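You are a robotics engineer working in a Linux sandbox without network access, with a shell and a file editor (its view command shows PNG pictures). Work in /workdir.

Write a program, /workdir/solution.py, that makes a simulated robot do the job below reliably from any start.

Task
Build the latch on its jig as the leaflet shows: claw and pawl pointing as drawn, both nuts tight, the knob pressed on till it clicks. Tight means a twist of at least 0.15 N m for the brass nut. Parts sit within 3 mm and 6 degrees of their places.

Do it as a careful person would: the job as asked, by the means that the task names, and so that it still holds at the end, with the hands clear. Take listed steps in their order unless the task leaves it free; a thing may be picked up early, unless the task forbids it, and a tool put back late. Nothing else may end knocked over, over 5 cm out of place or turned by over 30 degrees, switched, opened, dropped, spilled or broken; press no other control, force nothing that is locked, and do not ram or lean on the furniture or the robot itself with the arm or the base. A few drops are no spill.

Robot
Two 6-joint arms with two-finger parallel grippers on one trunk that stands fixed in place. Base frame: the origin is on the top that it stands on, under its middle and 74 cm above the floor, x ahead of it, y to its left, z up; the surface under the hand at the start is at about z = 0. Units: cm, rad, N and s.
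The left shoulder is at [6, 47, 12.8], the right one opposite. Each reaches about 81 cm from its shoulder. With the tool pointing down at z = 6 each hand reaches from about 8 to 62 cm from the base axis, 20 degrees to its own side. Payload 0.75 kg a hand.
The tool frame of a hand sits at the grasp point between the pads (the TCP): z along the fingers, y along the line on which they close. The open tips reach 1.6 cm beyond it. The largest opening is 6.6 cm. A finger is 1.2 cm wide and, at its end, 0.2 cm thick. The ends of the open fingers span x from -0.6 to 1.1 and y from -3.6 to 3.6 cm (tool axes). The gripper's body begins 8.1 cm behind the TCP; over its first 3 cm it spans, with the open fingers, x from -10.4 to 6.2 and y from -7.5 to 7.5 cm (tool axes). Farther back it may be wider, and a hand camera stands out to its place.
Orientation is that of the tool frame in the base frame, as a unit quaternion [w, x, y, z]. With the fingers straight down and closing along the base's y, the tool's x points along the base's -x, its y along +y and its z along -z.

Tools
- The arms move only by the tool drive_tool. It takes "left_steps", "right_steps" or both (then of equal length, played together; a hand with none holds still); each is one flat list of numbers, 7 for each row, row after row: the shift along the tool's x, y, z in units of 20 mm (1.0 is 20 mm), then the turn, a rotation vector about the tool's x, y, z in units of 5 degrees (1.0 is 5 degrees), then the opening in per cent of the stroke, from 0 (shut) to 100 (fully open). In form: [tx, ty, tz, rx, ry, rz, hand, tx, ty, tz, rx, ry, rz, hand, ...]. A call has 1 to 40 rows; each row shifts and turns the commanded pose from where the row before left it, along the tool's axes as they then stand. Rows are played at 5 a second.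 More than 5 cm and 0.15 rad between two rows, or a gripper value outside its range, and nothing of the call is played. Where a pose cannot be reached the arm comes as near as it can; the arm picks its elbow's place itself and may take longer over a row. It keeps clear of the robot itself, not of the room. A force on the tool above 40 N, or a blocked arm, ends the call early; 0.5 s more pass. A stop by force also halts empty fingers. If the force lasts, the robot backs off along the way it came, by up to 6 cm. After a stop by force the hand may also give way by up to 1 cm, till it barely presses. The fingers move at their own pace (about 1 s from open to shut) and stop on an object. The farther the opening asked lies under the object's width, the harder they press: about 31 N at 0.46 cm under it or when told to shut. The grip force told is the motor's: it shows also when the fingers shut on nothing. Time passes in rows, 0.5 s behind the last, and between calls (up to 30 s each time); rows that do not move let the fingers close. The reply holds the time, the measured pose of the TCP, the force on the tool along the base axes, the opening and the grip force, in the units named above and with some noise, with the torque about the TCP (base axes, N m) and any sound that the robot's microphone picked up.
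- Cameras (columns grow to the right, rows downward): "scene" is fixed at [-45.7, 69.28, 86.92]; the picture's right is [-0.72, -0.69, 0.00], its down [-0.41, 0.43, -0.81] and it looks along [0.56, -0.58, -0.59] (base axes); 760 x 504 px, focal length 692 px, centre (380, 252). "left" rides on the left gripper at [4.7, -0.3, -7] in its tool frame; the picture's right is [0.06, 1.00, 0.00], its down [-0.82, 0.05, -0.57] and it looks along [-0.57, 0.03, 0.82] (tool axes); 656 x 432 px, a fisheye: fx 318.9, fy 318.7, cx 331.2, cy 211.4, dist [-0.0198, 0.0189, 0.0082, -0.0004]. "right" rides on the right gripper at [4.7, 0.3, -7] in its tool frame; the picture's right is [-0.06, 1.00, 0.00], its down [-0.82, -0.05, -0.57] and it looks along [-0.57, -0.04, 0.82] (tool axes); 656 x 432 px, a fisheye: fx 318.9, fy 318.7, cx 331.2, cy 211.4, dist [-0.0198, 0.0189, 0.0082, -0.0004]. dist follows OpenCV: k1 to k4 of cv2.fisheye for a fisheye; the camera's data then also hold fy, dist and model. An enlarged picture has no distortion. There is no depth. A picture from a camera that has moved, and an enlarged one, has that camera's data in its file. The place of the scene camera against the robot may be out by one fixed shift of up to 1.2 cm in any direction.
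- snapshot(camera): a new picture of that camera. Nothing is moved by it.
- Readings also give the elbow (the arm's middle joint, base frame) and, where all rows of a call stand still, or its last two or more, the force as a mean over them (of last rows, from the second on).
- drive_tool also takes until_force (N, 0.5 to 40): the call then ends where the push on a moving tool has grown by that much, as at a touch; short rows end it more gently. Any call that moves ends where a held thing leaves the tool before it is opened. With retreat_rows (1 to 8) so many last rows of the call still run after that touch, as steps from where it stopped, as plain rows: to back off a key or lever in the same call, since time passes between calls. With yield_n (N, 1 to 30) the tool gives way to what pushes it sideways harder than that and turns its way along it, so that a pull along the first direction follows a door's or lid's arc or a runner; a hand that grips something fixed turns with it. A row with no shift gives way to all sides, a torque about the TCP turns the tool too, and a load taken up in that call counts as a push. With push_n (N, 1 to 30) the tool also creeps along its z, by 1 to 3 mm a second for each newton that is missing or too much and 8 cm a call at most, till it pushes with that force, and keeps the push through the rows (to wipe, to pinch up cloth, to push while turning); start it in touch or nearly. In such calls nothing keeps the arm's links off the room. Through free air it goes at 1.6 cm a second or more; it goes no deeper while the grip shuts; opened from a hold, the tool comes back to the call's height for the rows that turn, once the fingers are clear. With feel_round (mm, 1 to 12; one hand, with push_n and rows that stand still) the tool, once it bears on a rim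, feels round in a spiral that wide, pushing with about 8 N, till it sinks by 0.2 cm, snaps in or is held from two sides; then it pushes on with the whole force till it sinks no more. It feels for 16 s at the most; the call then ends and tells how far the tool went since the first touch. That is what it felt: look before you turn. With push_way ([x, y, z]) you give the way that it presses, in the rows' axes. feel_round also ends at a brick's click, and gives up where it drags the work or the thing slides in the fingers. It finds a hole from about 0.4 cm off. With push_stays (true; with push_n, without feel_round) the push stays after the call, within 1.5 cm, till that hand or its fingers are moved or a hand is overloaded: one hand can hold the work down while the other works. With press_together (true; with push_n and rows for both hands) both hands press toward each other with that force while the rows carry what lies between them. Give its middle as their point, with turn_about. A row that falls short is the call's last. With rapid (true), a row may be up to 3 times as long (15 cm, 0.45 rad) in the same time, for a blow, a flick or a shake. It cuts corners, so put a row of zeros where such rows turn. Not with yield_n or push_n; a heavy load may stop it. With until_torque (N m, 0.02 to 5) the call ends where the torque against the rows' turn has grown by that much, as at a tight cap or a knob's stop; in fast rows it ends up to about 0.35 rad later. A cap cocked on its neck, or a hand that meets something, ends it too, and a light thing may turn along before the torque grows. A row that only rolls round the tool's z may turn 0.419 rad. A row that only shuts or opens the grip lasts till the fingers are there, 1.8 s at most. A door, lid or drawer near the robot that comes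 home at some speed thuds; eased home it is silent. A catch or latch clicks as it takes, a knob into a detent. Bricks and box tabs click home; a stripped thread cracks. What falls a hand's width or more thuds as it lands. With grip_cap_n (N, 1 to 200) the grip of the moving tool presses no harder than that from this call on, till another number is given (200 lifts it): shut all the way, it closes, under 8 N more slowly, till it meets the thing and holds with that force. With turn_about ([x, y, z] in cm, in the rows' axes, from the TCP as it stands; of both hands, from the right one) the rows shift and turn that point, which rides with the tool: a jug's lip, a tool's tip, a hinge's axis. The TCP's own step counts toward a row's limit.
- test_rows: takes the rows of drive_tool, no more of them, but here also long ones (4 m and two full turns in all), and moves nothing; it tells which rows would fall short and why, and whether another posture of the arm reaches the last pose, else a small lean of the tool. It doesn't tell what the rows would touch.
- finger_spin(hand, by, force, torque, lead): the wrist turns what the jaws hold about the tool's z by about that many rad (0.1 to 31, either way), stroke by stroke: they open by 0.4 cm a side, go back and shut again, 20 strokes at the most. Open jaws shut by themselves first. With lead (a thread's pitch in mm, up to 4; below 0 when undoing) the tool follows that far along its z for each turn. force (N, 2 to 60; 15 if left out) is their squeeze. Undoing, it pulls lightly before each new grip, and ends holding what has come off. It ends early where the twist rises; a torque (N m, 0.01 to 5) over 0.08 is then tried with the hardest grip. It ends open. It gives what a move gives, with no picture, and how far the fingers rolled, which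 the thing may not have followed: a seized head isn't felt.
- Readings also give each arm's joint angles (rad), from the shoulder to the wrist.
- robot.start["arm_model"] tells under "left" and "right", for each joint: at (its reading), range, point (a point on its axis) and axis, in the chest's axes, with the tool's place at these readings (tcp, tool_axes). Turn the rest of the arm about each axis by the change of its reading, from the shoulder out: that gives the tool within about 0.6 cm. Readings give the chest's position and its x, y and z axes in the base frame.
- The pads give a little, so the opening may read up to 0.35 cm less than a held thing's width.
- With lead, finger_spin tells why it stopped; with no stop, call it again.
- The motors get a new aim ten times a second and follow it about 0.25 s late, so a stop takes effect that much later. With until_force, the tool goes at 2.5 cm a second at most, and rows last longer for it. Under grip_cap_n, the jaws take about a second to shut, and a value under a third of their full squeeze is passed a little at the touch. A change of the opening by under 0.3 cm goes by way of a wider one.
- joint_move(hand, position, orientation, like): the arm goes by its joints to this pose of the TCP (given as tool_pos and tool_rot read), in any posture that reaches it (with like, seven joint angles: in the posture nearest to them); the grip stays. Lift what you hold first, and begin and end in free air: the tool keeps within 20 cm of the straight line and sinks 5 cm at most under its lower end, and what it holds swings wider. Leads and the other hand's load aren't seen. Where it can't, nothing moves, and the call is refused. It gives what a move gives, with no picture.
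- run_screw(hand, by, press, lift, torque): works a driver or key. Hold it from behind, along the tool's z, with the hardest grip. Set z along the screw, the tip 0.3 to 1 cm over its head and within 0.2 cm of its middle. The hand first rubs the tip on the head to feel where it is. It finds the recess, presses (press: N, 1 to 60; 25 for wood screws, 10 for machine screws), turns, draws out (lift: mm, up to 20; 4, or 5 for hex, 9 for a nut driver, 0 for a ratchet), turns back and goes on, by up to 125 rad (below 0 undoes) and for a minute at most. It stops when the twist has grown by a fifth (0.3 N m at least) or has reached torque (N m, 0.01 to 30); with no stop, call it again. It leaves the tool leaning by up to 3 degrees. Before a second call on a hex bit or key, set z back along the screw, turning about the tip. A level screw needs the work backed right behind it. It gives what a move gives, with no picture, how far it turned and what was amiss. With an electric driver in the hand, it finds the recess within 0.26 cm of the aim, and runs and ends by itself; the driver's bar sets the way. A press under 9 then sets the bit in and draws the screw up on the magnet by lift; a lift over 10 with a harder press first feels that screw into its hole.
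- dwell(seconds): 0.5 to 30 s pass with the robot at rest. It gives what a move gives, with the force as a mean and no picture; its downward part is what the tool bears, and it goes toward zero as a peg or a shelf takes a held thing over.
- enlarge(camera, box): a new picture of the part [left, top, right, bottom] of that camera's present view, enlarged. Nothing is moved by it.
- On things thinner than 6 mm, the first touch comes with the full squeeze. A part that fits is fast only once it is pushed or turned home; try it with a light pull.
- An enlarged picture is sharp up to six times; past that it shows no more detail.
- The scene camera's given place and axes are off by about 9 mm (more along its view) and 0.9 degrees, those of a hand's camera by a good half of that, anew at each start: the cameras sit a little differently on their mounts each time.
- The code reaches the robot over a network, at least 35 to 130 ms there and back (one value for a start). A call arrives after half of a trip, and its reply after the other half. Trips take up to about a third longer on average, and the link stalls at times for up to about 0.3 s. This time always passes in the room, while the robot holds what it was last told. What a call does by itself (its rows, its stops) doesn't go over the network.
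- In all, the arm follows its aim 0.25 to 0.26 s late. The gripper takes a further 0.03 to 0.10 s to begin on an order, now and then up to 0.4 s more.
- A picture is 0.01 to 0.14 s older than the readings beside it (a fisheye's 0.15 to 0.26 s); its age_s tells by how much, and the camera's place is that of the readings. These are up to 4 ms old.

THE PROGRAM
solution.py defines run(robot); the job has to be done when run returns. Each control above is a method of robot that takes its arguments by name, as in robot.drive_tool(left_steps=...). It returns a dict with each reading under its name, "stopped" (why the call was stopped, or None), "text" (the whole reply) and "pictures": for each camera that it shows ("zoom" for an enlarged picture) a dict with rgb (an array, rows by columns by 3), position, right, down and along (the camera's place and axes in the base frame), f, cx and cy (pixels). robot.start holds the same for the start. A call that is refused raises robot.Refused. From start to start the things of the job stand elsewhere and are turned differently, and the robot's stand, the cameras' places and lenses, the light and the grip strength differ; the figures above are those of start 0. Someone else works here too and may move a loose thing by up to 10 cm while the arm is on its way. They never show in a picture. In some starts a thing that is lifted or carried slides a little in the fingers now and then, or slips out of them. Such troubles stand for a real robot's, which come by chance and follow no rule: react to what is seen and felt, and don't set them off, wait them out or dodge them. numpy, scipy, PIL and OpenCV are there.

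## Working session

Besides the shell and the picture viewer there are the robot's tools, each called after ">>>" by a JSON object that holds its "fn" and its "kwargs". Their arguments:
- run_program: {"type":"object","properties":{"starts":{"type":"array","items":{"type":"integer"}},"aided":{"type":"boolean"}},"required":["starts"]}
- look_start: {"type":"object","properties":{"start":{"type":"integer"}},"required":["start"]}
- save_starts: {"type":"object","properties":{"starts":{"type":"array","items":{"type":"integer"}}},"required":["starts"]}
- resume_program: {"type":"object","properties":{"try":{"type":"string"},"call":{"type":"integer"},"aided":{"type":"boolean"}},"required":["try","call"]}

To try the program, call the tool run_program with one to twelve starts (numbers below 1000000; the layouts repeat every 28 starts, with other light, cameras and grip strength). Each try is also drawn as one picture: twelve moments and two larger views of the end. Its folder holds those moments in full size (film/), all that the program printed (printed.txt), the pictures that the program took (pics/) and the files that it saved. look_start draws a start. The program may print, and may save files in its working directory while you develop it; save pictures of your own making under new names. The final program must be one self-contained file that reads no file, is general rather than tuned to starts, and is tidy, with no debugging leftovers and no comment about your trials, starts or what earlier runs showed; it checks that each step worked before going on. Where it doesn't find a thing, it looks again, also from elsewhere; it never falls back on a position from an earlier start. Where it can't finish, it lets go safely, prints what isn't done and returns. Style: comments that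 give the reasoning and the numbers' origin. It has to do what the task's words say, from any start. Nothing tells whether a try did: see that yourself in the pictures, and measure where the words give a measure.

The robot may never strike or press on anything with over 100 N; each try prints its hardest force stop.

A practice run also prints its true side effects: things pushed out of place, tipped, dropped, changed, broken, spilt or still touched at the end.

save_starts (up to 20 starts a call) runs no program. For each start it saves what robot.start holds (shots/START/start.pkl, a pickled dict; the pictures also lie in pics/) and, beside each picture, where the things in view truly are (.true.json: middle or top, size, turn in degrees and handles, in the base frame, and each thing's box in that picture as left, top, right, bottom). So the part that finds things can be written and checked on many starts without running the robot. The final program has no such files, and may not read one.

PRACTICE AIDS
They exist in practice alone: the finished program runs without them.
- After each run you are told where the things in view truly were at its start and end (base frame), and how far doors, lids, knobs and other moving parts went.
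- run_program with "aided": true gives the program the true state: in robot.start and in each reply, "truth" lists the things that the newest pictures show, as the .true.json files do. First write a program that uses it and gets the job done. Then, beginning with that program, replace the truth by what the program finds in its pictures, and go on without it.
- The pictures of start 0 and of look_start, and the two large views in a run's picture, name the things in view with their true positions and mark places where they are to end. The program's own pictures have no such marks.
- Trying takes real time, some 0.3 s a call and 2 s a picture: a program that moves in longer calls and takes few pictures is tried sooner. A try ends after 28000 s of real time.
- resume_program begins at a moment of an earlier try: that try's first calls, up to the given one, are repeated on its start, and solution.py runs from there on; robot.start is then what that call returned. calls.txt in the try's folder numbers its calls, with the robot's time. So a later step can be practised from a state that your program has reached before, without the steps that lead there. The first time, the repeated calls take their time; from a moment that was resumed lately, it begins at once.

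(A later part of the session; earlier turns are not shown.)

```bash
cd /workdir; ls; ls src dev old runs; wc -l src/*; cat src/a_geom.py src/b_shapes.py
```

```text
dev
old
pics
runs
shots
solution.py
src
start0
view
dev:
a1.py
an1.py
an2.py
an3.py
an4.py
an5.py
an6.py
ba.py
ba1.py
ba2.py
ba3.py
ba4.py
ba5.py
base0.py
cal_fit.pkl
exp2.py
exp3.py
f1.py
f2.py
f3.py
lf.py
m1.py
rect.py
t1.py
u.py
vis.py

old:
a_geom.py
b_shapes.py
c_view.py
d0_chain.py

runs:
002_start1
004_start1
005_start1
006_start1
006_start2
006_start3
007_start1
008_start0
008_start11
008_start3
008_start4
008_start6
008_start9
009_start0
009_start3
009_start4

src:
a_geom.py
b_shapes.py
c_view.py
d0_chain.py
d_arm.py
  187 src/a_geom.py
  100 src/b_shapes.py
  232 src/c_view.py
   41 src/d0_chain.py
  219 src/d_arm.py
  779 total
import itertools
import math

import cv2
import numpy as np
from scipy.linalg import block_diag
from scipy.spatial.transform import Rotation


# ----------------------------------------------------------------------------------------------
# Poses. Lengths are in mm, poses are 4 x 4 matrices, and angles are in degrees unless noted.
# ----------------------------------------------------------------------------------------------
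UP = np.array([0.0, 0.0, 1.0])


def pose(p=(0, 0, 0), R=None):
    T = np.eye(4)
    T[:3, 3] = p
    if R is not None:
        T[:3, :3] = R
    return T


def turn(axis, degrees):
    i, j = {'x': (1, 2), 'y': (2, 0), 'z': (0, 1)}[axis]
    T = np.eye(4)
    T[i, i] = T[j, j] = math.cos(math.radians(degrees))
    T[j, i] = math.sin(math.radians(degrees))
    T[i, j] = -T[j, i]
    return T


def shift(x, y, z):
    return pose((x, y, z))


def inv(T):
    return pose(-T[:3, :3].T @ T[:3, 3], T[:3, :3].T)


def apply(T, points):
    return np.asarray(points, float) @ T[:3, :3].T + T[:3, 3]


def twist(T):
    """The shift (mm) and the rotation vector (rad) of a pose."""
    return np.r_[T[:3, 3], Rotation.from_matrix(T[:3, :3]).as_rotvec()]


def untwist(v):
    return pose(v[:3], Rotation.from_rotvec(v[3:]).as_matrix())


def unit(v):
    return v / (np.linalg.norm(v, axis=-1, keepdims=True) + 1e-12)


def yaw_of(T):
    return np.degrees(np.arctan2(T[1, 0] - T[0, 1], T[0, 0] + T[1, 1]))


def tilt_of(T):
    return np.degrees(np.arccos(np.clip(T[2, 2], -1, 1)))


def wrap(angle, period=360.0):
    return (angle + period / 2) % period - period / 2


def adjoint(T):
    """Carries a small twist from the frame T into the frame that T is given in."""
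    R, p = T[:3, :3], T[:3, 3]
    return np.block([[R, np.cross(p, R.T).T], [np.zeros((3, 3)), R]])


# ----------------------------------------------------------------------------------------------
# Shapes: stacks of rings, kept as edges (to be found in pictures) and triangles (which hide them).
# ----------------------------------------------------------------------------------------------
class Shape:
    def __init__(self, edges, sides, weight, triangles, normals):
        self.edges = edges          # (n, 2, 3) end points
        self.sides = sides          # (n, 2, 3) normals of the two faces that meet there
        self.weight = weight        # (n, 2) trust in the edge as an outline and as a crease
        self.triangles = triangles  # (m, 3, 3)
        self.normals = normals      # (m, 3) outward; a triangle wound against it is a hole

    def __add__(self, other):
        return Shape(*(np.concatenate(pair) for pair in zip(vars(self).values(), vars(other).values())))

    def at(self, T):
        R = T[:3, :3]
        return Shape(apply(T, self.edges), self.sides @ R.T, self.weight,
                     apply(T, self.triangles), self.normals @ R.T)

    def trusted(self, factor):
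        return Shape(self.edges, self.sides, self.weight * factor, self.triangles, self.normals)

    def corners(self):
        return self.edges.reshape(-1, 3)

    def middle(self):
        return (self.corners().min(0) + self.corners().max(0)) / 2

    def radius(self):
        return np.linalg.norm(self.corners() - self.middle(), axis=1).max()

    def dots(self, spacing):
        """Points along the edges, about so far apart."""
        counts = (np.linalg.norm(self.edges[:, 1] - self.edges[:, 0], axis=1) / spacing).astype(int) + 2
        points = np.concatenate([np.linspace(a, b, n) for (a, b), n in zip(self.edges, counts)])
        return points[np.unique(np.round(points / spacing), axis=0, return_index=True)[1]]


def loft(outlines, heights, crease=0.3):
    """The solid through outlines of equally many corners, lowest first; clockwise ones make a hole."""
    ring = np.array([np.c_[o, np.full(len(o), z)] for o, z in zip(outlines, heights)], float)
    ahead = np.roll(ring, -1, axis=1)
    wall = unit(np.cross(ahead[1:] - ring[:-1], ring[1:] - ahead[:-1]))
    lid = np.broadcast_to(UP, (1,) + ring.shape[1:])
    faces = np.concatenate([-lid, wall, lid])

    def join(*columns):
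        return np.stack(columns, axis=2).reshape(-1, len(columns), 3)

    edges = np.concatenate([join(ring, ahead), join(ring[:-1], ring[1:])])
    sides = np.concatenate([join(faces[:-1], faces[1:]), join(np.roll(wall, 1, axis=1), wall)])
    sharp = (sides[:, 0] * sides[:, 1]).sum(1) < 0.85
    ends, next_ends = ring[[0, -1]], ahead[[0, -1]]
    triangles = np.concatenate([
        join(ring[:-1], ahead[:-1], ahead[1:]), join(ring[:-1], ahead[1:], ring[1:]),
        join(ends[:1] * UP, next_ends[:1], ends[:1]), join(ends[1:] * UP, ends[1:], next_ends[1:])])
    normals = np.concatenate([wall, wall, -lid, lid]).reshape(-1, 3)
    return Shape(edges, sides, np.c_[np.ones(len(edges)), crease * sharp], triangles, normals)


def inset(outline, by):
    along = unit(np.roll(outline, -1, axis=0) - outline)
    left = along[:, ::-1] * [-1, 1]
    before = np.roll(left, 1, axis=0)
    return outline + by * (left + before) / (1 + (left * before).sum(1, keepdims=True))


def plate(outline, z0, z1, bevel=0.0, holes=(), crease=0.3):
    shape = None
    for o in [np.array(outline, float)] + [h[::-1] for h in holes]:
        if bevel:
            part = loft([inset(o, bevel), o, o, inset(o, bevel)], [z0, z0 + bevel, z1 - bevel, z1], crease)
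        else:
            part = loft([o, o], [z0, z1], crease)
        shape = part if shape is None else shape + part
    return shape


def circle(x, y, radius, corners=24, first=0.0):
    a = np.radians(first) + np.arange(corners) * 2 * np.pi / corners
    return np.c_[x + radius * np.cos(a), y + radius * np.sin(a)]


def box(x0, x1, y0, y1):
    return np.array([(x0, y0), (x1, y0), (x1, y1), (x0, y1)], float)


def turned(profile, x=0.0, y=0.0, corners=32, bore=False, crease=0.3):
    """A solid of revolution (or a bore) from (radius, height) pairs."""
    return loft([circle(x, y, r, corners)[::-1 if bore else 1] for r, _ in profile], [z for _, z in profile], crease)


def hidden(points, shape):
    """Which points are covered by the shape; both are given in the camera's frame."""
    corners = shape.triangles.reshape(-1, 3)
    if not len(points) or corners[:, 2].min() > points[:, 2].max():
        return np.zeros(len(points), bool)
    if corners[:, 2].min() > 1:
        rays, own = points[:, :2] / points[:, 2:], corners[:, :2] / corners[:, 2:]
        if (rays.min(0) > own.max(0)).any() or (rays.max(0) < own.min(0)).any():
            return np.zeros(len(points), bool)
    a, b, c = shape.triangles.transpose(1, 0, 2)
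    depth = (shape.normals * a).sum(1)
    front = depth < 0
    a, b, c, normals, depth = a[front], b[front], c[front], shape.normals[front], depth[front]
    winding = np.sign((np.cross(b - a, c - a) * normals).sum(1)).astype(np.float32)
    # The points are drawn 0.4 mm towards the camera, so that their own faces do not hide them.
    p = (points - 0.4 * unit(points)).astype(np.float32)
    hit = p @ normals.T.astype(np.float32) < depth - 0.05
    for u, v in ((a, b), (b, c), (c, a)):
        hit &= p @ (np.cross(u, v) * winding[:, None]).T.astype(np.float32) < 0
    return hit @ winding > 0.5


# ----------------------------------------------------------------------------------------------
# The things of the job. The sizes were measured in hand-camera pictures from several sides.
# Every part is drawn as it lies in the leaflet's view from above: x to the right, y to the back.
# ----------------------------------------------------------------------------------------------
PIVOTS = np.array([(-34.05, -3.5), (34.05, 3.5)])  # the pawl's bolt and the claw's bolt
POCKET_FLOOR, JIG_TOP = 22.0, 30.4
HEAD, SHOULDER, BOLT_LENGTH = 8.0, 19.7, 37.0
SHEET, LEVER, STRAP = 2.9, 8.4, 4.0  # thickness of the bracket, of pawl and claw, of the strap
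PIN, PIN_TOP = (-18.4, 28.3), 20.2
NUT_HEIGHT, KNOB_HEIGHT = 15.6, 26.0
FLANGE = shift(0, 53.6, 0) @ turn('x', 66.3)  # x along the flange, y up its outer face, z into it
REST_HEIGHT = 12.0
TIP = 14.5  # how far the fingers' ends lie beyond the TCP


def jig_shape():
    corners = ((51.2, -21.6, -90), (51.2, 42.4, 0), (-51.2, 42.4, 90), (-51.2, -21.6, 180))
    top = np.concatenate([circle(x, y, 3.7, 12, first)[:4] for x, y, first in corners])
    base = plate(box(-74.7, 74.7, -49.2, 49.9), -0.2, 10.7, 0.9)
    base.weight[base.edges[:, :, 2].max(1) < 2] *= 0.3  # its foot is lost in its own shadow
    shape = base + plate(box(-54.9, 54.9, -25.4, 46.1), 10.7, POCKET_FLOOR).trusted(0.4)
    shape += plate(top, POCKET_FLOOR, JIG_TOP, 0, [circle(x, y, 11.8, 6) for x, y in PIVOTS], crease=0.5)
    shape += plate(box(-43.15, 37.15, -46.8, -30.7), 10.7, 10.71, crease=1.0)  # the label
    for x in (-66.15, 66.15):
        for y in (-39.65, 40.25):
            shape += turned([(5.2, 10.7), (5.2, 14.8), (4.6, 15.4)], x, y, 16).trusted(0.3)
    return shape


def bracket_shape():
    outline = [(-49.6, 52.0), (-46.8, 44.3), (-47.9, 37.4), (-52.9, 32.3), (-59.8, 30.3), (-65.9, 30.3),
               (-65.8, 24.3), (-46.9, -14.4), (-41.9, -18.5), (20.0, -51.4), (26.0, -51.6), (26.9, -48.7),
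               (21.9, -40.8), (22.8, -32.6), (30.0, -27.5), (39.0, -30.3), (46.3, -40.6), (52.2, -43.5),
               (59.0, -41.4), (58.8, -33.5), (30.1, 52.2)]
    holes = [circle(*PIVOTS[0], 6.84), circle(*PIVOTS[1], 5.9), circle(-28.9, 19.5, 3.15, 16),
             circle(-18.8, 4.4, 3.15, 16), circle(50.1, -34.5, 4.1, 16)]
    hook = [(-0.5, 1.2), (13.4, 1.2), (13.4, 11.3), (5.6, 11.3), (5.6, 16.2), (8.1, 16.2), (8.1, 20), (-0.5, 20)]
    return (plate(outline, 0, SHEET, 0.35, holes)
            + plate(box(-49.9, 29.7, 1, 18.9), 0, 2.4, 0.3).at(FLANGE).trusted(0.6)
            + plate(hook, 0, 2.3, 0.3).at(shift(42.5, 8.6, 0) @ turn('z', 107.5) @ turn('x', 102)).trusted(0.3))


def pawl_shape():
    outline = [(-25.4, 22.3), (-10.7, -1.2), (-8.3, -6.7), (-3.6, -10.0), (2.2, -10.4), (45.3, -2.1),
               (45.0, 3.7), (7.3, 11.1), (-11.2, 33.3), (-19.2, 37.2), (-26.9, 31.3)]
    return (plate(outline, 0, LEVER, 0.55, [circle(0, 0, 5.8)], crease=0.6)
            + turned([(2.95, LEVER), (2.95, PIN_TOP - 0.9), (2.05, PIN_TOP)], *PIN, corners=20, crease=0.6))


def claw_shape():
    outline = [(-20, -2), (-15, -7), (-17, -29), (-13, -43), (-8, -43), (-7, -20), (-2, -15.5), (6, -15.5),
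               (11, -20), (11, -38), (15.9, -38), (18, -17), (8.1, -1.5), (7.6, 3.1), (4.9, 6.6), (0.6, 8.2),
               (-2.9, 7.5), (-5.7, 5.7), (-6.9, 4), (-21, 4)]
    return plate(outline, 0, LEVER, 0.55, [circle(0, 0, 5.8)])


def strap_shape():
    half = np.linalg.norm(PIVOTS[1])
    outline = np.r_[circle(half, 0, 9.5, 12, -90)[:7], circle(-half, 0, 9.5, 12, 90)[:7]]
    return plate(outline, 0, STRAP, 0.55, [circle(-half, 0, 4.5), circle(half, 0, 4.5)])


def rest_shape(length):
    """Two bars and the low link between them, on which the bracket or the strap lies ready."""
    return (plate(box(-30, -20, -length / 2, length / 2), 0, REST_HEIGHT, 0.4)
            + plate(box(20, 30, -length / 2, length / 2), 0, REST_HEIGHT, 0.4)
            + plate(box(-20, 20, -5, 5), 0, 6, 0.4).trusted(0.3))


def leaflet_shape():
    """The board, leaning back from the middle of its foot."""
    return plate(box(-210, 210, 0, 297), -2, 0, crease=1.0).at(turn('x', 63))


def fingers_shape(opening, slack=0.0):
    """Both fingers in the tool's frame, each grown by slack. Only their wedges are true to size."""
    wedge = [(-26, -15.85, 16.95, 3.95, 19.0), (TIP, -1.2, 8.8, -0.15, 1.55)]  # z, x from, to, y from, to
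    root = [(-62, -18, 22, 7.5, 27), (-54, -24, 29, 7, 27), (-46, -23, 30, 6, 26), (-38, -20, 21, 5.2, 23), wedge[0]]
    fingers = []
    for side, (levels, trust) in itertools.product((1, -1), ((wedge, 1), (root, 0))):
        outlines = [box(x0 - slack, x1 + slack, *sorted(side * (opening / 2 + y) for y in (y0 - slack, y1 + slack)))
                    for _, x0, x1, y0, y1 in levels]
        fingers.append(loft(outlines, [level[0] + slack for level in levels], 0.5).trusted(trust))
    shape = sum(fingers[1:], fingers[0])
    shape.weight[shape.edges[:, :, 2].max(1) < -20] = 0
    return shape


SHAPES = {
    'leaflet': leaflet_shape(), 'bracket rest': rest_shape(60), 'strap rest': rest_shape(40),
    'jig': jig_shape(), 'bracket': bracket_shape(), 'pawl': pawl_shape(), 'claw': claw_shape(), 'strap': strap_shape(),
    'bolt': plate(circle(0, 0, 10.97, 6), 0, HEAD, 0.55, crease=0.6) + turned(
        [(5.38, HEAD), (5.38, SHOULDER - 1.35), (3.97, SHOULDER), (3.97, BOLT_LENGTH - 1.1), (2.87, BOLT_LENGTH)],
        crease=0.6),
    'nut': turned([(9.2, 0), (10.05, 0.95), (10.05, NUT_HEIGHT - 0.95), (9.2, NUT_HEIGHT)], crease=0.5) + turned(
        [(5.0, 0), (4.3, 0.7), (4.3, NUT_HEIGHT - 0.7), (5.0, NUT_HEIGHT)], bore=True, crease=0.5),
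    'knob': turned([(7.2, 0), (7.8, 0.6), (7.8, 14), (9, 18.2), (9, 23), (6.85, KNOB_HEIGHT)]),
}
```

```bash
cd /workdir; cat src/c_view.py src/d_arm.py
```

```text
# ----------------------------------------------------------------------------------------------
# Pictures, and fitting the shapes' edges to them.
# ----------------------------------------------------------------------------------------------
class Body:
    """A shape at a pose."""

    def __init__(self, shape, T):
        self.shape, self.T = shape, T


class View:
    """A pinhole picture; T is the camera's pose (x right, y down, z along the view)."""

    def __init__(self, picture):
        self.T = self.told = camera_pose(picture)
        self.rgb = np.asarray(picture['rgb'])[..., :3]
        self.size = np.array(self.rgb.shape[1::-1])
        self.f = float(picture['f'])
        self.centre = np.array([picture['cx'], picture['cy']]) - 0.5
        self.cache = {}

    def pixels(self, points):
        """Where points of the camera's frame appear."""
        return self.f * points[..., :2] / np.maximum(points[..., 2:], 1e-3) + self.centre

    def project(self, points):
        return self.pixels(apply(inv(self.T), points))

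    def on_level(self, pixels, height=0.0):
        """Where the rays through these pixels meet the level of that height."""
        rays = np.insert((pixels - self.centre) / self.f, 2, 1.0, axis=-1) @ self.T[:3, :3].T
        return self.T[:3, 3] + rays * (height - self.T[2, 3]) / np.minimum(rays[..., 2:], -1e-3)

    def scale(self, point):
        """Pixels per mm at that point."""
        return self.f / max(apply(inv(self.T), point)[2], 10.0)

    def inside(self, pixels, margin=3):
        return ((pixels > margin) & (pixels < self.size - 1 - margin)).all(-1)

    def sample(self, pixels, blur):
        if blur not in self.cache:
            self.cache[blur] = cv2.GaussianBlur(self.rgb.astype(np.float32), (0, 0), blur)
        grid = pixels.reshape(len(pixels), -1, 2).astype(np.float32)
        colours = cv2.remap(self.cache[blur], grid, None, cv2.INTER_LINEAR, borderMode=cv2.BORDER_REPLICATE)
        return colours.reshape(pixels.shape[:-1] + (3,))

    def edge_maps(self, cell):
        """For each of 8 directions, how clear an edge each cell of the picture holds (0 to 1)."""
        if 'edges' not in self.cache:
            image = cv2.GaussianBlur(self.rgb.astype(np.float32), (0, 0), 0.9)
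            fine = image - cv2.GaussianBlur(image, (0, 0), 3.0)
            gx, gy = cv2.Sobel(fine, -1, 1, 0) / 8, cv2.Sobel(fine, -1, 0, 1) / 8
            xx, yy, xy = (cv2.blur((a * b).sum(2), (3, 3)) for a, b in ((gx, gx), (gy, gy), (gx, gy)))
            power = np.hypot(xx - yy, 2 * xy)
            strength, angle = power / (power + (1 + 0.015 * image.mean(2)) ** 2), np.arctan2(2 * xy, xx - yy)
            self.cache['edges'] = [strength * np.clip(2 * np.cos(angle - k * math.pi / 4) - 1, 0, 1) for k in range(8)]
        if ('edges', cell) not in self.cache:
            pooled = [cv2.dilate(m, np.ones((cell, cell), np.uint8))[cell // 2::cell, cell // 2::cell]
                      for m in self.cache['edges']]
            maps = np.array([cv2.GaussianBlur(m, (0, 0), 0.7) for m in pooled])
            self.cache['edges', cell] = maps - 0.5 * maps.mean(0)  # clutter has edges in all directions
        return self.cache['edges', cell]

    def silhouette(self, body):
        """The pixels that a body covers."""
        shape = body.shape.at(inv(self.T) @ body.T)
        a, b, c = shape.triangles.transpose(1, 0, 2)
        front = ((shape.normals * a).sum(1) < 0) & (shape.triangles[:, :, 2].min(1) > 1)
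        solid = (np.cross(b - a, c - a) * shape.normals).sum(1) > 0
        corners = np.round(np.clip(self.pixels(shape.triangles), -9000, 9000)).astype(np.int32)
        mask = np.zeros(self.size[::-1], np.uint8)
        for triangle in corners[front & solid]:
            cv2.fillConvexPoly(mask, triangle, 1)
        return mask > 0


def camera_pose(picture):
    axes = np.array([picture['right'], picture['down'], picture['along']], float).T
    return pose(np.array(picture['position']) * 10, Rotation.from_matrix(axes).as_matrix())


class Trace:
    """Points along the edges of a body that a view should show, where other bodies do not cover them."""

    def __init__(self, view, body, others=(), most=600):
        self.view, self.body = view, body
        shape = body.shape.at(inv(view.T) @ body.T)
        facing = (shape.sides * shape.edges[:, :1]).sum(2) < 0
        weight = np.where(facing[:, 0] != facing[:, 1], shape.weight[:, 0], shape.weight[:, 1] * facing[:, 0])
        ends = view.pixels(shape.edges)
        length = np.linalg.norm(ends[:, 1] - ends[:, 0], axis=1)
        length = np.minimum(length, 3000) * (weight > 0) * (shape.edges[:, :, 2].min(1) > 10)
        total = np.cumsum(length)
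        spacing = max(np.clip(total[-1] / 150, 2, 5), total[-1] / (3 * most))
        marks = np.arange(spacing / 2, total[-1], spacing)
        index = np.searchsorted(total, marks)
        part = (1 - (total[index] - marks) / length[index])[:, None]
        points = shape.edges[index, 0] * (1 - part) + shape.edges[index, 1] * part
        keep = np.flatnonzero(~hidden(points, shape))
        possible = weight[index[keep]].sum()
        keep = keep[view.inside(view.pixels(points[keep]))]
        for other in others:
            if other is not body and len(keep):
                keep = keep[~hidden(points[keep], other.shape.at(inv(view.T) @ other.T))]
        self.shown = weight[index[keep]].sum() / max(possible, 1e-9)
        keep = keep[::len(keep) // most + 1]
        self.weight = weight[index[keep]]
        a, b = body.shape.edges[index[keep]].transpose(1, 0, 2)
        self.points, self.along = a + part[keep] * (b - a), unit(b - a)
        self.scale = view.scale(apply(body.T, body.shape.middle()))

    def place(self):
        """The points' pixels and the edges' normals there, at the body's present pose."""
        T = inv(self.view.T) @ self.body.T
        at = self.view.pixels(apply(T, self.points))
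        along = unit(self.view.pixels(apply(T, self.points + 0.1 * self.along)) - at)
        return at, along[:, ::-1] * [-1, 1]

    def slide(self, reach):
        """The shift in the picture (pixels) that lays the edges best onto it, and its merit."""
        if not len(self.points):
            return np.zeros(2), 0.0
        at, normal = self.place()
        cell = int(np.clip(round(reach / 14), 2, 6))
        n = int(reach / cell) + 1
        if ('padded', cell, n) not in self.view.cache:
            self.view.cache['padded', cell, n] = np.pad(self.view.edge_maps(cell), ((0, 0), (n, n + 1), (n, n + 1)))
        windows = np.lib.stride_tricks.sliding_window_view(
            self.view.cache['padded', cell, n], (2 * n + 1, 2 * n + 1), axis=(1, 2))
        bins = np.round(np.arctan2(normal[:, 1], normal[:, 0]) * 8 / np.pi).astype(int) % 8
        x, y = ((at + 0.5) // cell).astype(int).T
        merit = np.tensordot(self.weight.astype(np.float32), windows[bins, y, x], 1) / (self.weight.sum() + 5)
        away = np.arange(-n, n + 1) / n
        merit *= 1 - 0.1 * (away[:, None] ** 2 + away[None] ** 2)
        row, column = np.unravel_index(merit.argmax(), merit.shape)
        return np.array([column - n, row - n], float) * cell, float(merit.max())

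    def search(self, reach):
        """Find, for each point, the likeliest step in colour across the edge within reach (pixels)."""
        at, self.normal = self.place()
        step = max(0.5, reach / 12)
        offsets = np.arange(-14, 15) * step
        along = self.normal[:, ::-1] * [-1, 1]
        grid = (at[:, None, None] + offsets[None, :, None, None] * self.normal[:, None, None]
                + np.array([-2.0, 0, 2.0])[None, None, :, None] * along[:, None, None])
        colour = self.view.sample(grid, 0.7 if step < 1 else 1.2).mean(2)
        slope = (colour[:, 2:] - colour[:, :-2]) / 2
        # A shadow's soft rim is a wide slope and an edge a narrow one: take the wide part away.
        wide = cv2.blur(slope, (9, 1), borderType=cv2.BORDER_REPLICATE)
        sharp = np.maximum(((slope - wide) * unit(slope)).sum(2), 0) / min(step, 1)
        strength = sharp / (sharp + 2 + 0.03 * colour[:, 1:-1].mean(2))
        peak = (sharp[:, 1:-1] >= sharp[:, :-2]) & (sharp[:, 1:-1] > sharp[:, 2:])
        merit = peak * strength[:, 1:-1] * np.exp(-(offsets[2:-2] / reach) ** 2)
        best = merit.argmax(1) + 1
        rows = np.arange(len(best))
        before, here, after = (sharp[rows, best + k] for k in (-1, 0, 1))
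        fine = np.clip(0.5 * (before - after) / np.minimum(before - 2 * here + after, -1e-6), -0.5, 0.5)
        self.found = at + (offsets[best + 1] + fine * step)[:, None] * self.normal
        self.strength = strength[rows, best] * (merit.max(1) > 0)

    def misses(self):
        return ((self.view.project(apply(self.body.T, self.points)) - self.found) * self.normal).sum(1)

    def pull(self, reach):
        """Normal equations (H, g) for a small twist of the body that would remove the misses."""
        misses = self.misses()
        slopes = np.einsum('ni,nij->nj', self.normal, pixel_slopes(self.view, self.body.T, self.points))
        # An edge is good to half a pixel and 0.12 mm of shape; its points share these errors,
        # so a whole body counts for no more than 25 independent ones.
        error = max(math.hypot(0.5, 0.12 * self.scale), 0.25 * reach)
        weight = self.weight * np.clip(2.5 * self.strength, 0, 1) / (1 + (misses / (1.6 * error)) ** 2) ** 2
        weight *= min(0.3, 25 / self.weight.sum()) / error ** 2
        return slopes.T @ (slopes * weight[:, None]), slopes.T @ (misses * weight)

    def support(self):
        """The share of the points that have a clear edge right under them."""
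        if not len(self.points):
            return 0.0
        good = np.clip(2.5 * self.strength, 0, 1) * (np.abs(self.misses()) < max(1.1, 0.3 * self.scale))
        return float((good * self.weight).sum() / (self.weight.sum() + 2))


def pixel_slopes(view, T, points):
    """How the pixels of a body's points move with a small twist of the body, as (n, 2, 6)."""
    to_camera = inv(view.T) @ T
    p = apply(to_camera, points)
    R = to_camera[:3, :3]
    shifts = view.f / p[:, 2, None, None] * (R[:2] - (p[:, :2] / p[:, 2:])[:, :, None] * R[2])
    return np.concatenate([shifts, np.cross(points[:, None], shifts)], axis=2)


def likeliest(view, shape, poses, covariance, reach, others=()):
    """Slide each of the poses over the picture; returns them as moved, the best first, with their merits."""
    tried = []
    for T in poses:
        trace = Trace(view, Body(shape, T), others, most=200)
        pixels, merit = trace.slide(reach)
        G = pixel_slopes(view, T, shape.middle()[None])[0][:, :3]
        C = covariance[:3, :3]
        tried.append((merit, T @ shift(*C @ G.T @ np.linalg.solve(G @ C @ G.T + np.eye(2), pixels))))
    return sorted(tried, key=lambda pair: -pair[0])


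def fit(view, bodies, expected, covariance, others, reach):
    """Pull the bodies' edges onto the picture, searching less far in each round.

    They were expected at these poses, with that joint covariance. Returns their traces.
    """
    prior = np.linalg.inv(covariance)
    for i, r in enumerate([r for r in (17, 12, 9, 6, 4, 3, 2.5, 2.5) if r <= reach]):
        if i % 3 == 0:
            traces = [Trace(view, body, list(bodies) + list(others)) for body in bodies]
        for trace in traces:
            if len(trace.points):
                trace.search(r)
        for _ in range(3):
            H, g = zip(*(t.pull(r) if len(t.points) else (np.zeros((6, 6)), np.zeros(6)) for t in traces))
            away = np.concatenate([twist(inv(T) @ body.T) for T, body in zip(expected, bodies)])
            change = np.linalg.solve(block_diag(*H) + prior, -np.concatenate(g) - prior @ away)
            for body, step in zip(bodies, change.reshape(-1, 6)):
                body.T = body.T @ untwist(step)
    return traces


def spread(T, about, mm, degrees, axes=None):
    """The covariance of a pose's twist, for errors of a point of the body along the base's or other axes."""
    sigma = np.r_[np.broadcast_to(mm, 3), np.radians(np.broadcast_to(degrees, 3))]
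    carry = adjoint(inv(T) @ pose(apply(T, about), axes))
    return carry @ np.diag(sigma ** 2) @ carry.T


# ----------------------------------------------------------------------------------------------
# The arms. Joint angles are in rad and always as read; poses of the tool are true ones.
# ----------------------------------------------------------------------------------------------
JOINTS = [0, 1, 3, 4, 5, 6]  # the third of the seven listed joints does not exist on these arms
DOWN = pose(R=np.diag([-1.0, 1.0, -1.0]))  # fingers straight down, closing along the base's y
STROKE = 66.0
# Usable ranges: inside the true ones, and away from the stretched elbow and the straight wrist.
LOWEST, HIGHEST = np.array([-2.2, -1.3, 0.5, -2.0, 0.35, -2.95]), np.array([2.2, 1.2, 3.0, 2.0, 2.1, 2.95])
# Measured with small steps of each joint: where it rests against its aim, how much farther friction
# holds it back (both in rad), and its stiffness (N mm per rad).
SAG = np.array([0, 19, 5, 0, 3, 0]) / 1000
FRICTION = np.array([3, 11, 4, 4, 3, 3.5]) / 1000
STIFFNESS = np.array([100, 120, 100, 25, 25, 25]) * 1000
# The hand as balls in the tool's frame (x, y, z, radius): rail, motor, wrist and the two cameras.
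HAND = np.array([(0, 50, -96, 34), (0, -50, -96, 34), (0, 0, -100, 40), (0, 0, -150, 45), (0, 0, -200, 45),
                 (47, 0, -80, 17), (-45, 0, -135, 25), (-77, 0, -112, 36)], float)


class Stopped(Exception):
    """The robot ended a move early."""


class Arm:
    """One arm: its joints, how far their readings are off, and where it has been told to be."""

    def __init__(self, robot, side):
        self.robot, self.side = robot, side
        model = robot.start['arm_model'][side]
        at, axes = np.array(model['at'])[JOINTS], np.array(model['axis'])[JOINTS]
        points = np.vstack([np.array(model['point'])[JOINTS], model['tcp']]) * 10
        self.shoulder = points[1] + np.array(robot.start['chest position']) * 10
        upper, fore, tool = np.diff(points[[1, 2, 4, 6]], axis=0)
        self.upper, self.fore, self.tool = np.linalg.norm([upper, fore, tool], axis=1)
        self.bend = math.acos(upper[2] / self.upper) - at[1]  # the upper arm's lean at a reading of zero
        self.sign = np.sign([axes[0][2], 1, 1, axes[3] @ fore, 1, axes[5] @ tool])
        # Offsets of the six joints, their give under weight, and the twist of the camera on its mount.
        self.errors = np.zeros(18)
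        self.load = None
        self.read(robot.start)
        self.camera_mount = inv(self.told) @ camera_pose(robot.start['pictures'][side])
        self.lag, self.heading = SAG.copy(), np.zeros(6)
        self.wanted, self.aim, self.aim_known = self.q, self.q - self.lag, False
        self.grip = 100.0

    # --- Geometry

    def frames(self, q):
        """The frames of the six joints, each with z along its link, and that of the tool."""
        a = np.degrees(q * self.sign)
        waist = shift(*self.shoulder) @ turn('z', a[0])
        upper = waist @ turn('y', a[1] + math.degrees(self.bend))
        fore = upper @ shift(0, 0, self.upper) @ turn('y', a[2] - math.degrees(self.bend))
        rolled = fore @ shift(0, 0, self.fore) @ turn('z', a[3])
        wrist = rolled @ turn('y', a[4])
        hand = wrist @ turn('z', a[5])
        return waist, upper, fore, rolled, wrist, hand, hand @ shift(0, 0, self.tool)

    def screws(self, q):
        """The twist, in the base frame, of a unit turn of each joint, as columns."""
        frames = self.frames(q)
        axes = np.array([T[:3, k] for T, k in zip(frames, (2, 1, 1, 2, 1, 2))]) * self.sign[:, None]
        return np.c_[np.cross([T[:3, 3] for T in frames[:6]], axes), axes].T

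    def torques(self, q, point, force):
        """The joints' torques (N mm) of a force at a point of the hand."""
        return self.screws(q).T @ np.r_[force, np.cross(point, force)]

    def weight_torques(self, q):
        """Roughly what the arm's own weight, some 15 N at the hand, asks of each joint (N m)."""
        return self.torques(q, apply(self.frames(q)[6], (0, 0, -130)), -15 * UP) / 1000

    def offsets(self, q):
        return self.errors[:6] + self.errors[6:12] * self.weight_torques(q)

    def pose_at(self, q):
        return self.frames(q + self.offsets(q))[6]

    def elbow_angles(self, out, up):
        """Shoulder and elbow for a wrist that far out from the shoulder and above it, or None."""
        cosine = (out ** 2 + up ** 2 - self.upper ** 2 - self.fore ** 2) / (2 * self.upper * self.fore)
        if abs(cosine) > 1:
            return None
        fold = math.acos(cosine)
        lean = math.atan2(out, up) - math.atan2(self.fore * math.sin(fold), self.upper + self.fore * cosine)
        return lean - self.bend, fold + self.bend

    def inverse(self, T):
        """The joint angles of the plain chain for a pose, elbow up, or None."""
        x, y, z = T[:3, 3] - self.tool * T[:3, 2] - self.shoulder
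        waist, angles = math.atan2(y, x), self.elbow_angles(math.hypot(x, y), z)
        if angles is None:
            return None
        R = (turn('z', math.degrees(waist)) @ turn('y', math.degrees(sum(angles)))).T @ T
        wrist = math.atan2(R[1, 2], R[0, 2]), math.acos(np.clip(R[2, 2], -1, 1)), math.atan2(R[2, 1], -R[2, 0])
        return np.r_[waist, angles, wrist] * self.sign

    def joints_for(self, T, slack=0.0):
        """The readings at which the tool truly is at T, or None if they are not usable."""
        q = self.inverse(T)
        if q is None:
            return None
        q = q - self.offsets(q)
        return q if (q > LOWEST - slack).all() and (q < HIGHEST + slack).all() else None

    def between(self, start, end, mm=30.0, rad=0.12):
        """Postures from start (left out) to end; the wrist's radius and height change evenly, so it never dips."""
        def polar(q):
            x, y, z = self.frames(q)[4][:3, 3] - self.shoulder
            return np.array([q[0], math.hypot(x, y), z, q[3], q[1] + q[2] + q[4], q[5]])

        a, b = polar(start), polar(end)
        change = np.abs(b - a)
        angles = change[3] + change[4]
        travel = math.hypot(change[0] * max(a[1], b[1]), change[1], change[2]) + self.tool * angles
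        count = max(math.ceil(travel / mm), math.ceil((change[0] + angles + change[5]) / rad), 1)
        path = []
        for waist, out, up, roll, pitch, spin in np.linspace(a, b, count + 1)[1:]:
            lean, fold = self.elbow_angles(out, up)
            path.append(np.array([waist, lean, fold, roll, pitch - lean - fold, spin]))
        return path

    def balls(self, q, opening):
        """Links, hand and the roots of the fingers as balls in the base frame; the links come first."""
        frames = self.frames(q + self.errors[:6])
        links = [np.r_[apply(frames[k], (0, 0, z)), r] for k, r in ((1, 45), (2, 38)) for z in (70, 140, 210, 280)]
        hand = np.vstack([HAND] + [(3, side * (opening / 2 + 15), -52, 30) for side in (1, -1)])
        return np.vstack([links, np.c_[apply(frames[6], hand[:, :3]), hand[:, 3]]]), frames[6]

    def foot(self):
        """The arm's foot as balls, from its plate up to the shoulder."""
        x, y, z = self.shoulder
        return np.vstack([np.c_[circle(x, y, 92, 16), np.zeros(16), np.full(16, 16)], (x, y, 40, 75), (x, y, z, 60)])

    # --- Readings

    def read(self, reply):
        w, x, y, z = reply[self.side + '_tool_rot']
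        self.told = pose(np.array(reply[self.side + '_tool_pos']) * 10, Rotation.from_quat([x, y, z, w]).as_matrix())
        # The pose is told more finely than the angles, so these are worked out from it.
        listed, q = np.array(reply[self.side + '_joint angles'])[JOINTS], self.inverse(self.told)
        self.q = q if q is not None and np.abs(q - listed).max() < 0.03 else listed
        self.opening = reply[self.side + '_opening'] * 10
        self.force = np.array(reply[self.side + '_wrist_force'])

    @property
    def T(self):
        return self.pose_at(self.q)

    def camera(self, told):
        """The true pose of the camera, from the one that a picture tells."""
        return self.T @ inv(self.frames(self.q)[6]) @ told @ untwist(self.errors[12:])

    def slopes(self):
        """The tool's twist in the base frame for a unit change of each joint's offset and give."""
        screws = self.screws(self.q + self.offsets(self.q))
        return np.c_[screws, screws * self.weight_torques(self.q)]

    def nudge(self, change):
        self.errors += change

    # --- Moves

    def call(self, control, **arguments):
        """Run one of the robot's controls. After a stop, the aim that the motors hold is no longer known."""
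        reply = getattr(self.robot, control)(**arguments)
        self.read(reply)
        if reply['stopped']:
            self.forget_aim()
        return reply

    def forget_aim(self):
        self.wanted, self.aim, self.aim_known, self.heading = self.q, self.q - self.lag, False, np.zeros(6)

    def restate_aim(self):
        """Rows are steps from the last aim; a joint move on the spot says outright where that is."""
        aim = self.aim
        T = self.frames(aim)[6]
        x, y, z, w = Rotation.from_matrix(T[:3, :3]).as_quat().tolist()
        reply = self.call('joint_move', hand=self.side, position=(T[:3, 3] / 10).tolist(), orientation=[w, x, y, z],
                          like=np.insert(aim, 2, 0).tolist())
        self.aim_known = not reply['stopped']

    def follow(self, path, push=0.0, rest=0):
        """Lead the joints through these postures, one a row, then stand for `rest` rows.

        Each aim leads by the joint's sag and, in the way that it turns, by its friction. A push
        (N, downwards) is asked of the joints by their stiffness: an aim that just lay lower would
        also swing the soft wrist, and shove the work sideways.
        """
        rows = []
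        for q in list(path) + [None] * rest:
            aim = self.aim
            if q is not None:
                self.heading = np.clip(self.heading + 2 * (q - self.wanted) / FRICTION, -1, 1)
                self.wanted = q
                aim = q - self.lag + FRICTION * self.heading
                aim = aim + self.torques(q, self.frames(q)[6][:3, 3], -push * UP) / STIFFNESS
            step = twist(inv(self.frames(self.aim)[6]) @ self.frames(aim)[6])
            pieces = max(1, math.ceil(np.linalg.norm(step[:3]) / 48), math.ceil(np.linalg.norm(step[3:]) / 0.145))
            stops = [self.frames(a)[6] for a in np.linspace(self.aim, aim, pieces + 1)]
            for before, after in itertools.pairwise(stops):
                step = twist(inv(before) @ after)
                rows.append([*step[:3] / 20, *np.degrees(step[3:]) / 5, self.grip])
            self.aim = aim
        for first in range(0, len(rows), 40):
            reply = self.call('drive_tool', **{self.side + '_steps': np.ravel(rows[first:first + 40]).tolist()})
            if reply['stopped']:
                raise Stopped(reply['stopped'])
        return reply

    def learn_lag(self, gain):
        """In free air, what is left between the readings and the wanted posture is more lag."""
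        self.lag = SAG + np.clip(self.lag - SAG + gain * (self.q - self.wanted), -0.05, 0.05)

    def set_opening(self, mm):
        self.grip = float(np.clip(100 * mm / STROKE, 0, 100))
        return self.follow([], rest=3)
```

```bash
cd /workdir; cat dev/u.py dev/m1.py dev/t1.py; cat dev/exp3.py | head -120; ls shots/0 shots/0/pics runs/008_start0 runs/008_start0/pics | head -80; ls view | tail -50
```

```text
import pickle,cv2,numpy as np
def mont(ims,path,cols=4,size=None,gamma=1):
    if size: ims=[cv2.resize(i,(size,int(size*i.shape[0]/i.shape[1])),interpolation=cv2.INTER_AREA) for i in ims]
    H=max(i.shape[0] for i in ims);W=max(i.shape[1] for i in ims)
    ims=[np.pad(i,((0,H-i.shape[0]),(0,W-i.shape[1]),(0,0))) for i in ims]
    while len(ims)%cols: ims.append(ims[0]*0)
    m=np.vstack([np.hstack(ims[i:i+cols]) for i in range(0,len(ims),cols)])
    if gamma!=1: m=(255*(m/255.)**gamma).astype(np.uint8)
    cv2.imwrite(path,m[...,::-1])
import pickle,numpy as np,cv2,json
for k in range(0,28,6):
    ims=[]
    for s in range(k,min(k+6,28)):
        d=pickle.load(open(f'shots/{s}/start.pkl','rb'))
        im=d['scene']['rgb'].copy() if 'scene' in d else d['pictures']['scene']['rgb'].copy()
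        cv2.putText(im,str(s),(5,30),0,1,(255,255,0),2)
        ims.append(im)
    while len(ims)<6: ims.append(ims[0]*0)
    m=np.vstack([np.hstack(ims[i:i+2]) for i in (0,2,4)])
    cv2.imwrite(f'view/scenes{k}.png',m[...,::-1])
for s in range(28):
    d=pickle.load(open(f'shots/{s}/start.pkl','rb'))
    th={}
    for c in ('scene','left','right'):
        for t in json.load(open(f'shots/{s}/pics/000_{c}.true.json'))['things']:
            th[(t['name'],tuple(t['centre']))]=t
    print(s,'cam',np.round(d['pictures']['scene']['position']),'L',d['left_tool_pos'],'R',d['right_tool_pos'], d['chest position'])
    print('   ', '; '.join(f"{t['name']} {t['centre']} {t['yaw']:.0f}"+(f" T{t['tilt']}" if t['tilt'] else '') for k,t in sorted(th.items())))
print(d.keys())
import pickle,types
src=''.join(open(f'/workdir/src/{n}.py').read() for n in('a_geom','b_shapes','c_view','d_arm')); exec(src)
np.set_printoptions(precision=3,suppress=True,linewidth=170)
for s in range(0,28,3):
  st=pickle.load(open(f'shots/{s}/start.pkl','rb'))
  for h in('left','right'):
    a=Arm(types.SimpleNamespace(start=st),h); print(a.shoulder,a.upper.round(2),a.fore.round(2),a.tool.round(2),round(a.bend,4),a.sign,(a.q-np.array(st[h+'_joint angles'])[JOINTS])*1000,twist(a.camera_mount)[:3])
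q=a.q; S=a.screws(q); T=a.frames(q)[6]
for j in range(6):
    d=twist(a.frames(q+1e-6*np.eye(6)[j])[6]@inv(T))/1e-6; print(np.abs(d-S[:,j]).max())
import time; t=time.time(); [a.joints_for(T) for _ in range(1000)]; print(time.time()-t)
import pickle
def rd(r,h):
    w,x,y,z=r[h+'_tool_rot']; return pose(np.array(r[h+'_tool_pos'])*10,Rotation.from_quat([x,y,z,w]).as_matrix())
def run(robot):
    H=('left','right'); K={h:Chain(robot.start,h) for h in H}; c={}; log=[]
    rng=np.random.default_rng(int(abs(robot.start['left_tool_pos'][0]*100)))
    for h in H:
        s=1 if h=='right' else -1; r=rng.uniform(380,560); az=np.radians(10)*s
        r=min(r,400) if False else r
        T=pose(K[h].shoulder*[1,1,0]+[r*np.cos(az+.9*s)*.0+0,0,0])
        a=s*np.radians(-8)
        T=pose(K[h].shoulder*[1,1,0]+[r*np.cos(a),r*np.sin(a),110])@turn('z',np.degrees(a)+rng.uniform(-60,60))@DOWN
        c[h]=K[h].solve(T,np.array([0,.2,1.3,0,1.6,0.]))
        x,y,z,w=Rotation.from_matrix(T[:3,:3]).as_quat()
        robot.joint_move(hand=h,position=(T[:3,3]/10).tolist(),orientation=[float(v) for v in(w,x,y,z)],like=[float(v) for v in np.insert(c[h],2,0)])
    def go(tag,ds):
        kw={}
        for h in H:
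            rows=[]
            for d in ds:
                n=c[h]+np.array(d)/1000; t=twist(inv(K[h].forward(c[h])[0])@K[h].forward(n)[0]); c[h]=n
                rows+=list(t[:3]/20)+list(np.degrees(t[3:])/5)+[100]
            kw[h+'_steps']=[float(v) for v in rows]
        r=robot.drive_tool(**kw)
        for h in H: log.append((tag,h,c[h].copy(),np.array(r[h+'_joint angles'])[JOINTS],rd(r,h),r[h+'_wrist_force'],r['clock'],r['stopped']))
    E=np.eye(6); Z=np.zeros(6)
    go('init',[Z]*3)
    for j,st in enumerate((1,3,2.5,1.5,1.5,1.5)):
        for sg in(1,-1,-1,1):
            for k in range(9): go(('ramp',j),[E[j]*st*sg])
    D=np.array([12,-50,-35,25,30,25.])
    for k in range(6): go('uni',[D,Z,-D/2,-D/2])
    for k in range(6): go('uni1',[D,Z,-D])
    for k in range(6): go('unislow',[D,Z]+[-D/6]*6)
    A=np.array([7,30,20,14,14,14.])
    for k in range(6):
        amp=[(-1)**i*(1-i/10) for i in range(11)]; go('dith',[A*(b-a) for a,b in zip([0]+amp[:-1],amp)])
    for k in range(4):
        for i in range(3): go('sh',[E[1]*12])
        go('shup',[-E[1]*60,Z,E[1]*24])
    pickle.dump((robot.start['arm_model'],robot.start['chest position'],log),open('j.pkl','wb'))
runs/008_start0:
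cal.pkl
calls.txt
film
film.png
pics
printed.txt
solution.py

runs/008_start0/pics:
000_left.json
000_left.png
000_right.json
000_right.png
000_scene.json
000_scene.png
003_zoom.json
003_zoom.png
009_zoom.json
009_zoom.png
012_zoom.json
012_zoom.png
016_zoom.json
016_zoom.png
019_zoom.json
019_zoom.png
023_zoom.json
023_zoom.png
026_zoom.json
026_zoom.png
030_zoom.json
030_zoom.png
032_zoom.json
032_zoom.png
034_zoom.json
034_zoom.png
037_zoom.json
037_zoom.png
044_zoom.json
044_zoom.png
048_zoom.json
048_zoom.png
051_zoom.json
051_zoom.png
055_zoom.json
055_zoom.png
058_zoom.json
058_zoom.png
062_zoom.json
062_zoom.png
066_zoom.json
066_zoom.png
069_zoom.json
069_zoom.png
073_zoom.json
073_zoom.png
077_zoom.json
077_zoom.png
080_zoom.json
080_zoom.png
084_zoom.json
084_zoom.png
088_zoom.json
088_zoom.png
091_zoom.json
091_zoom.png
093_zoom.json
093_zoom.png

shots/0:
pics
start.pkl

shots/0/pics:
000_left.json
000_left.png
000_left.true.json
000_right.json
000_right.png
000_right.true.json
a.png
b.png
c.png
cal0.png
cal11.png
cal3.png
cal4.png
cal9.png
scenes0.png
scenes12.png
scenes18.png
scenes24.png
scenes6.png
```

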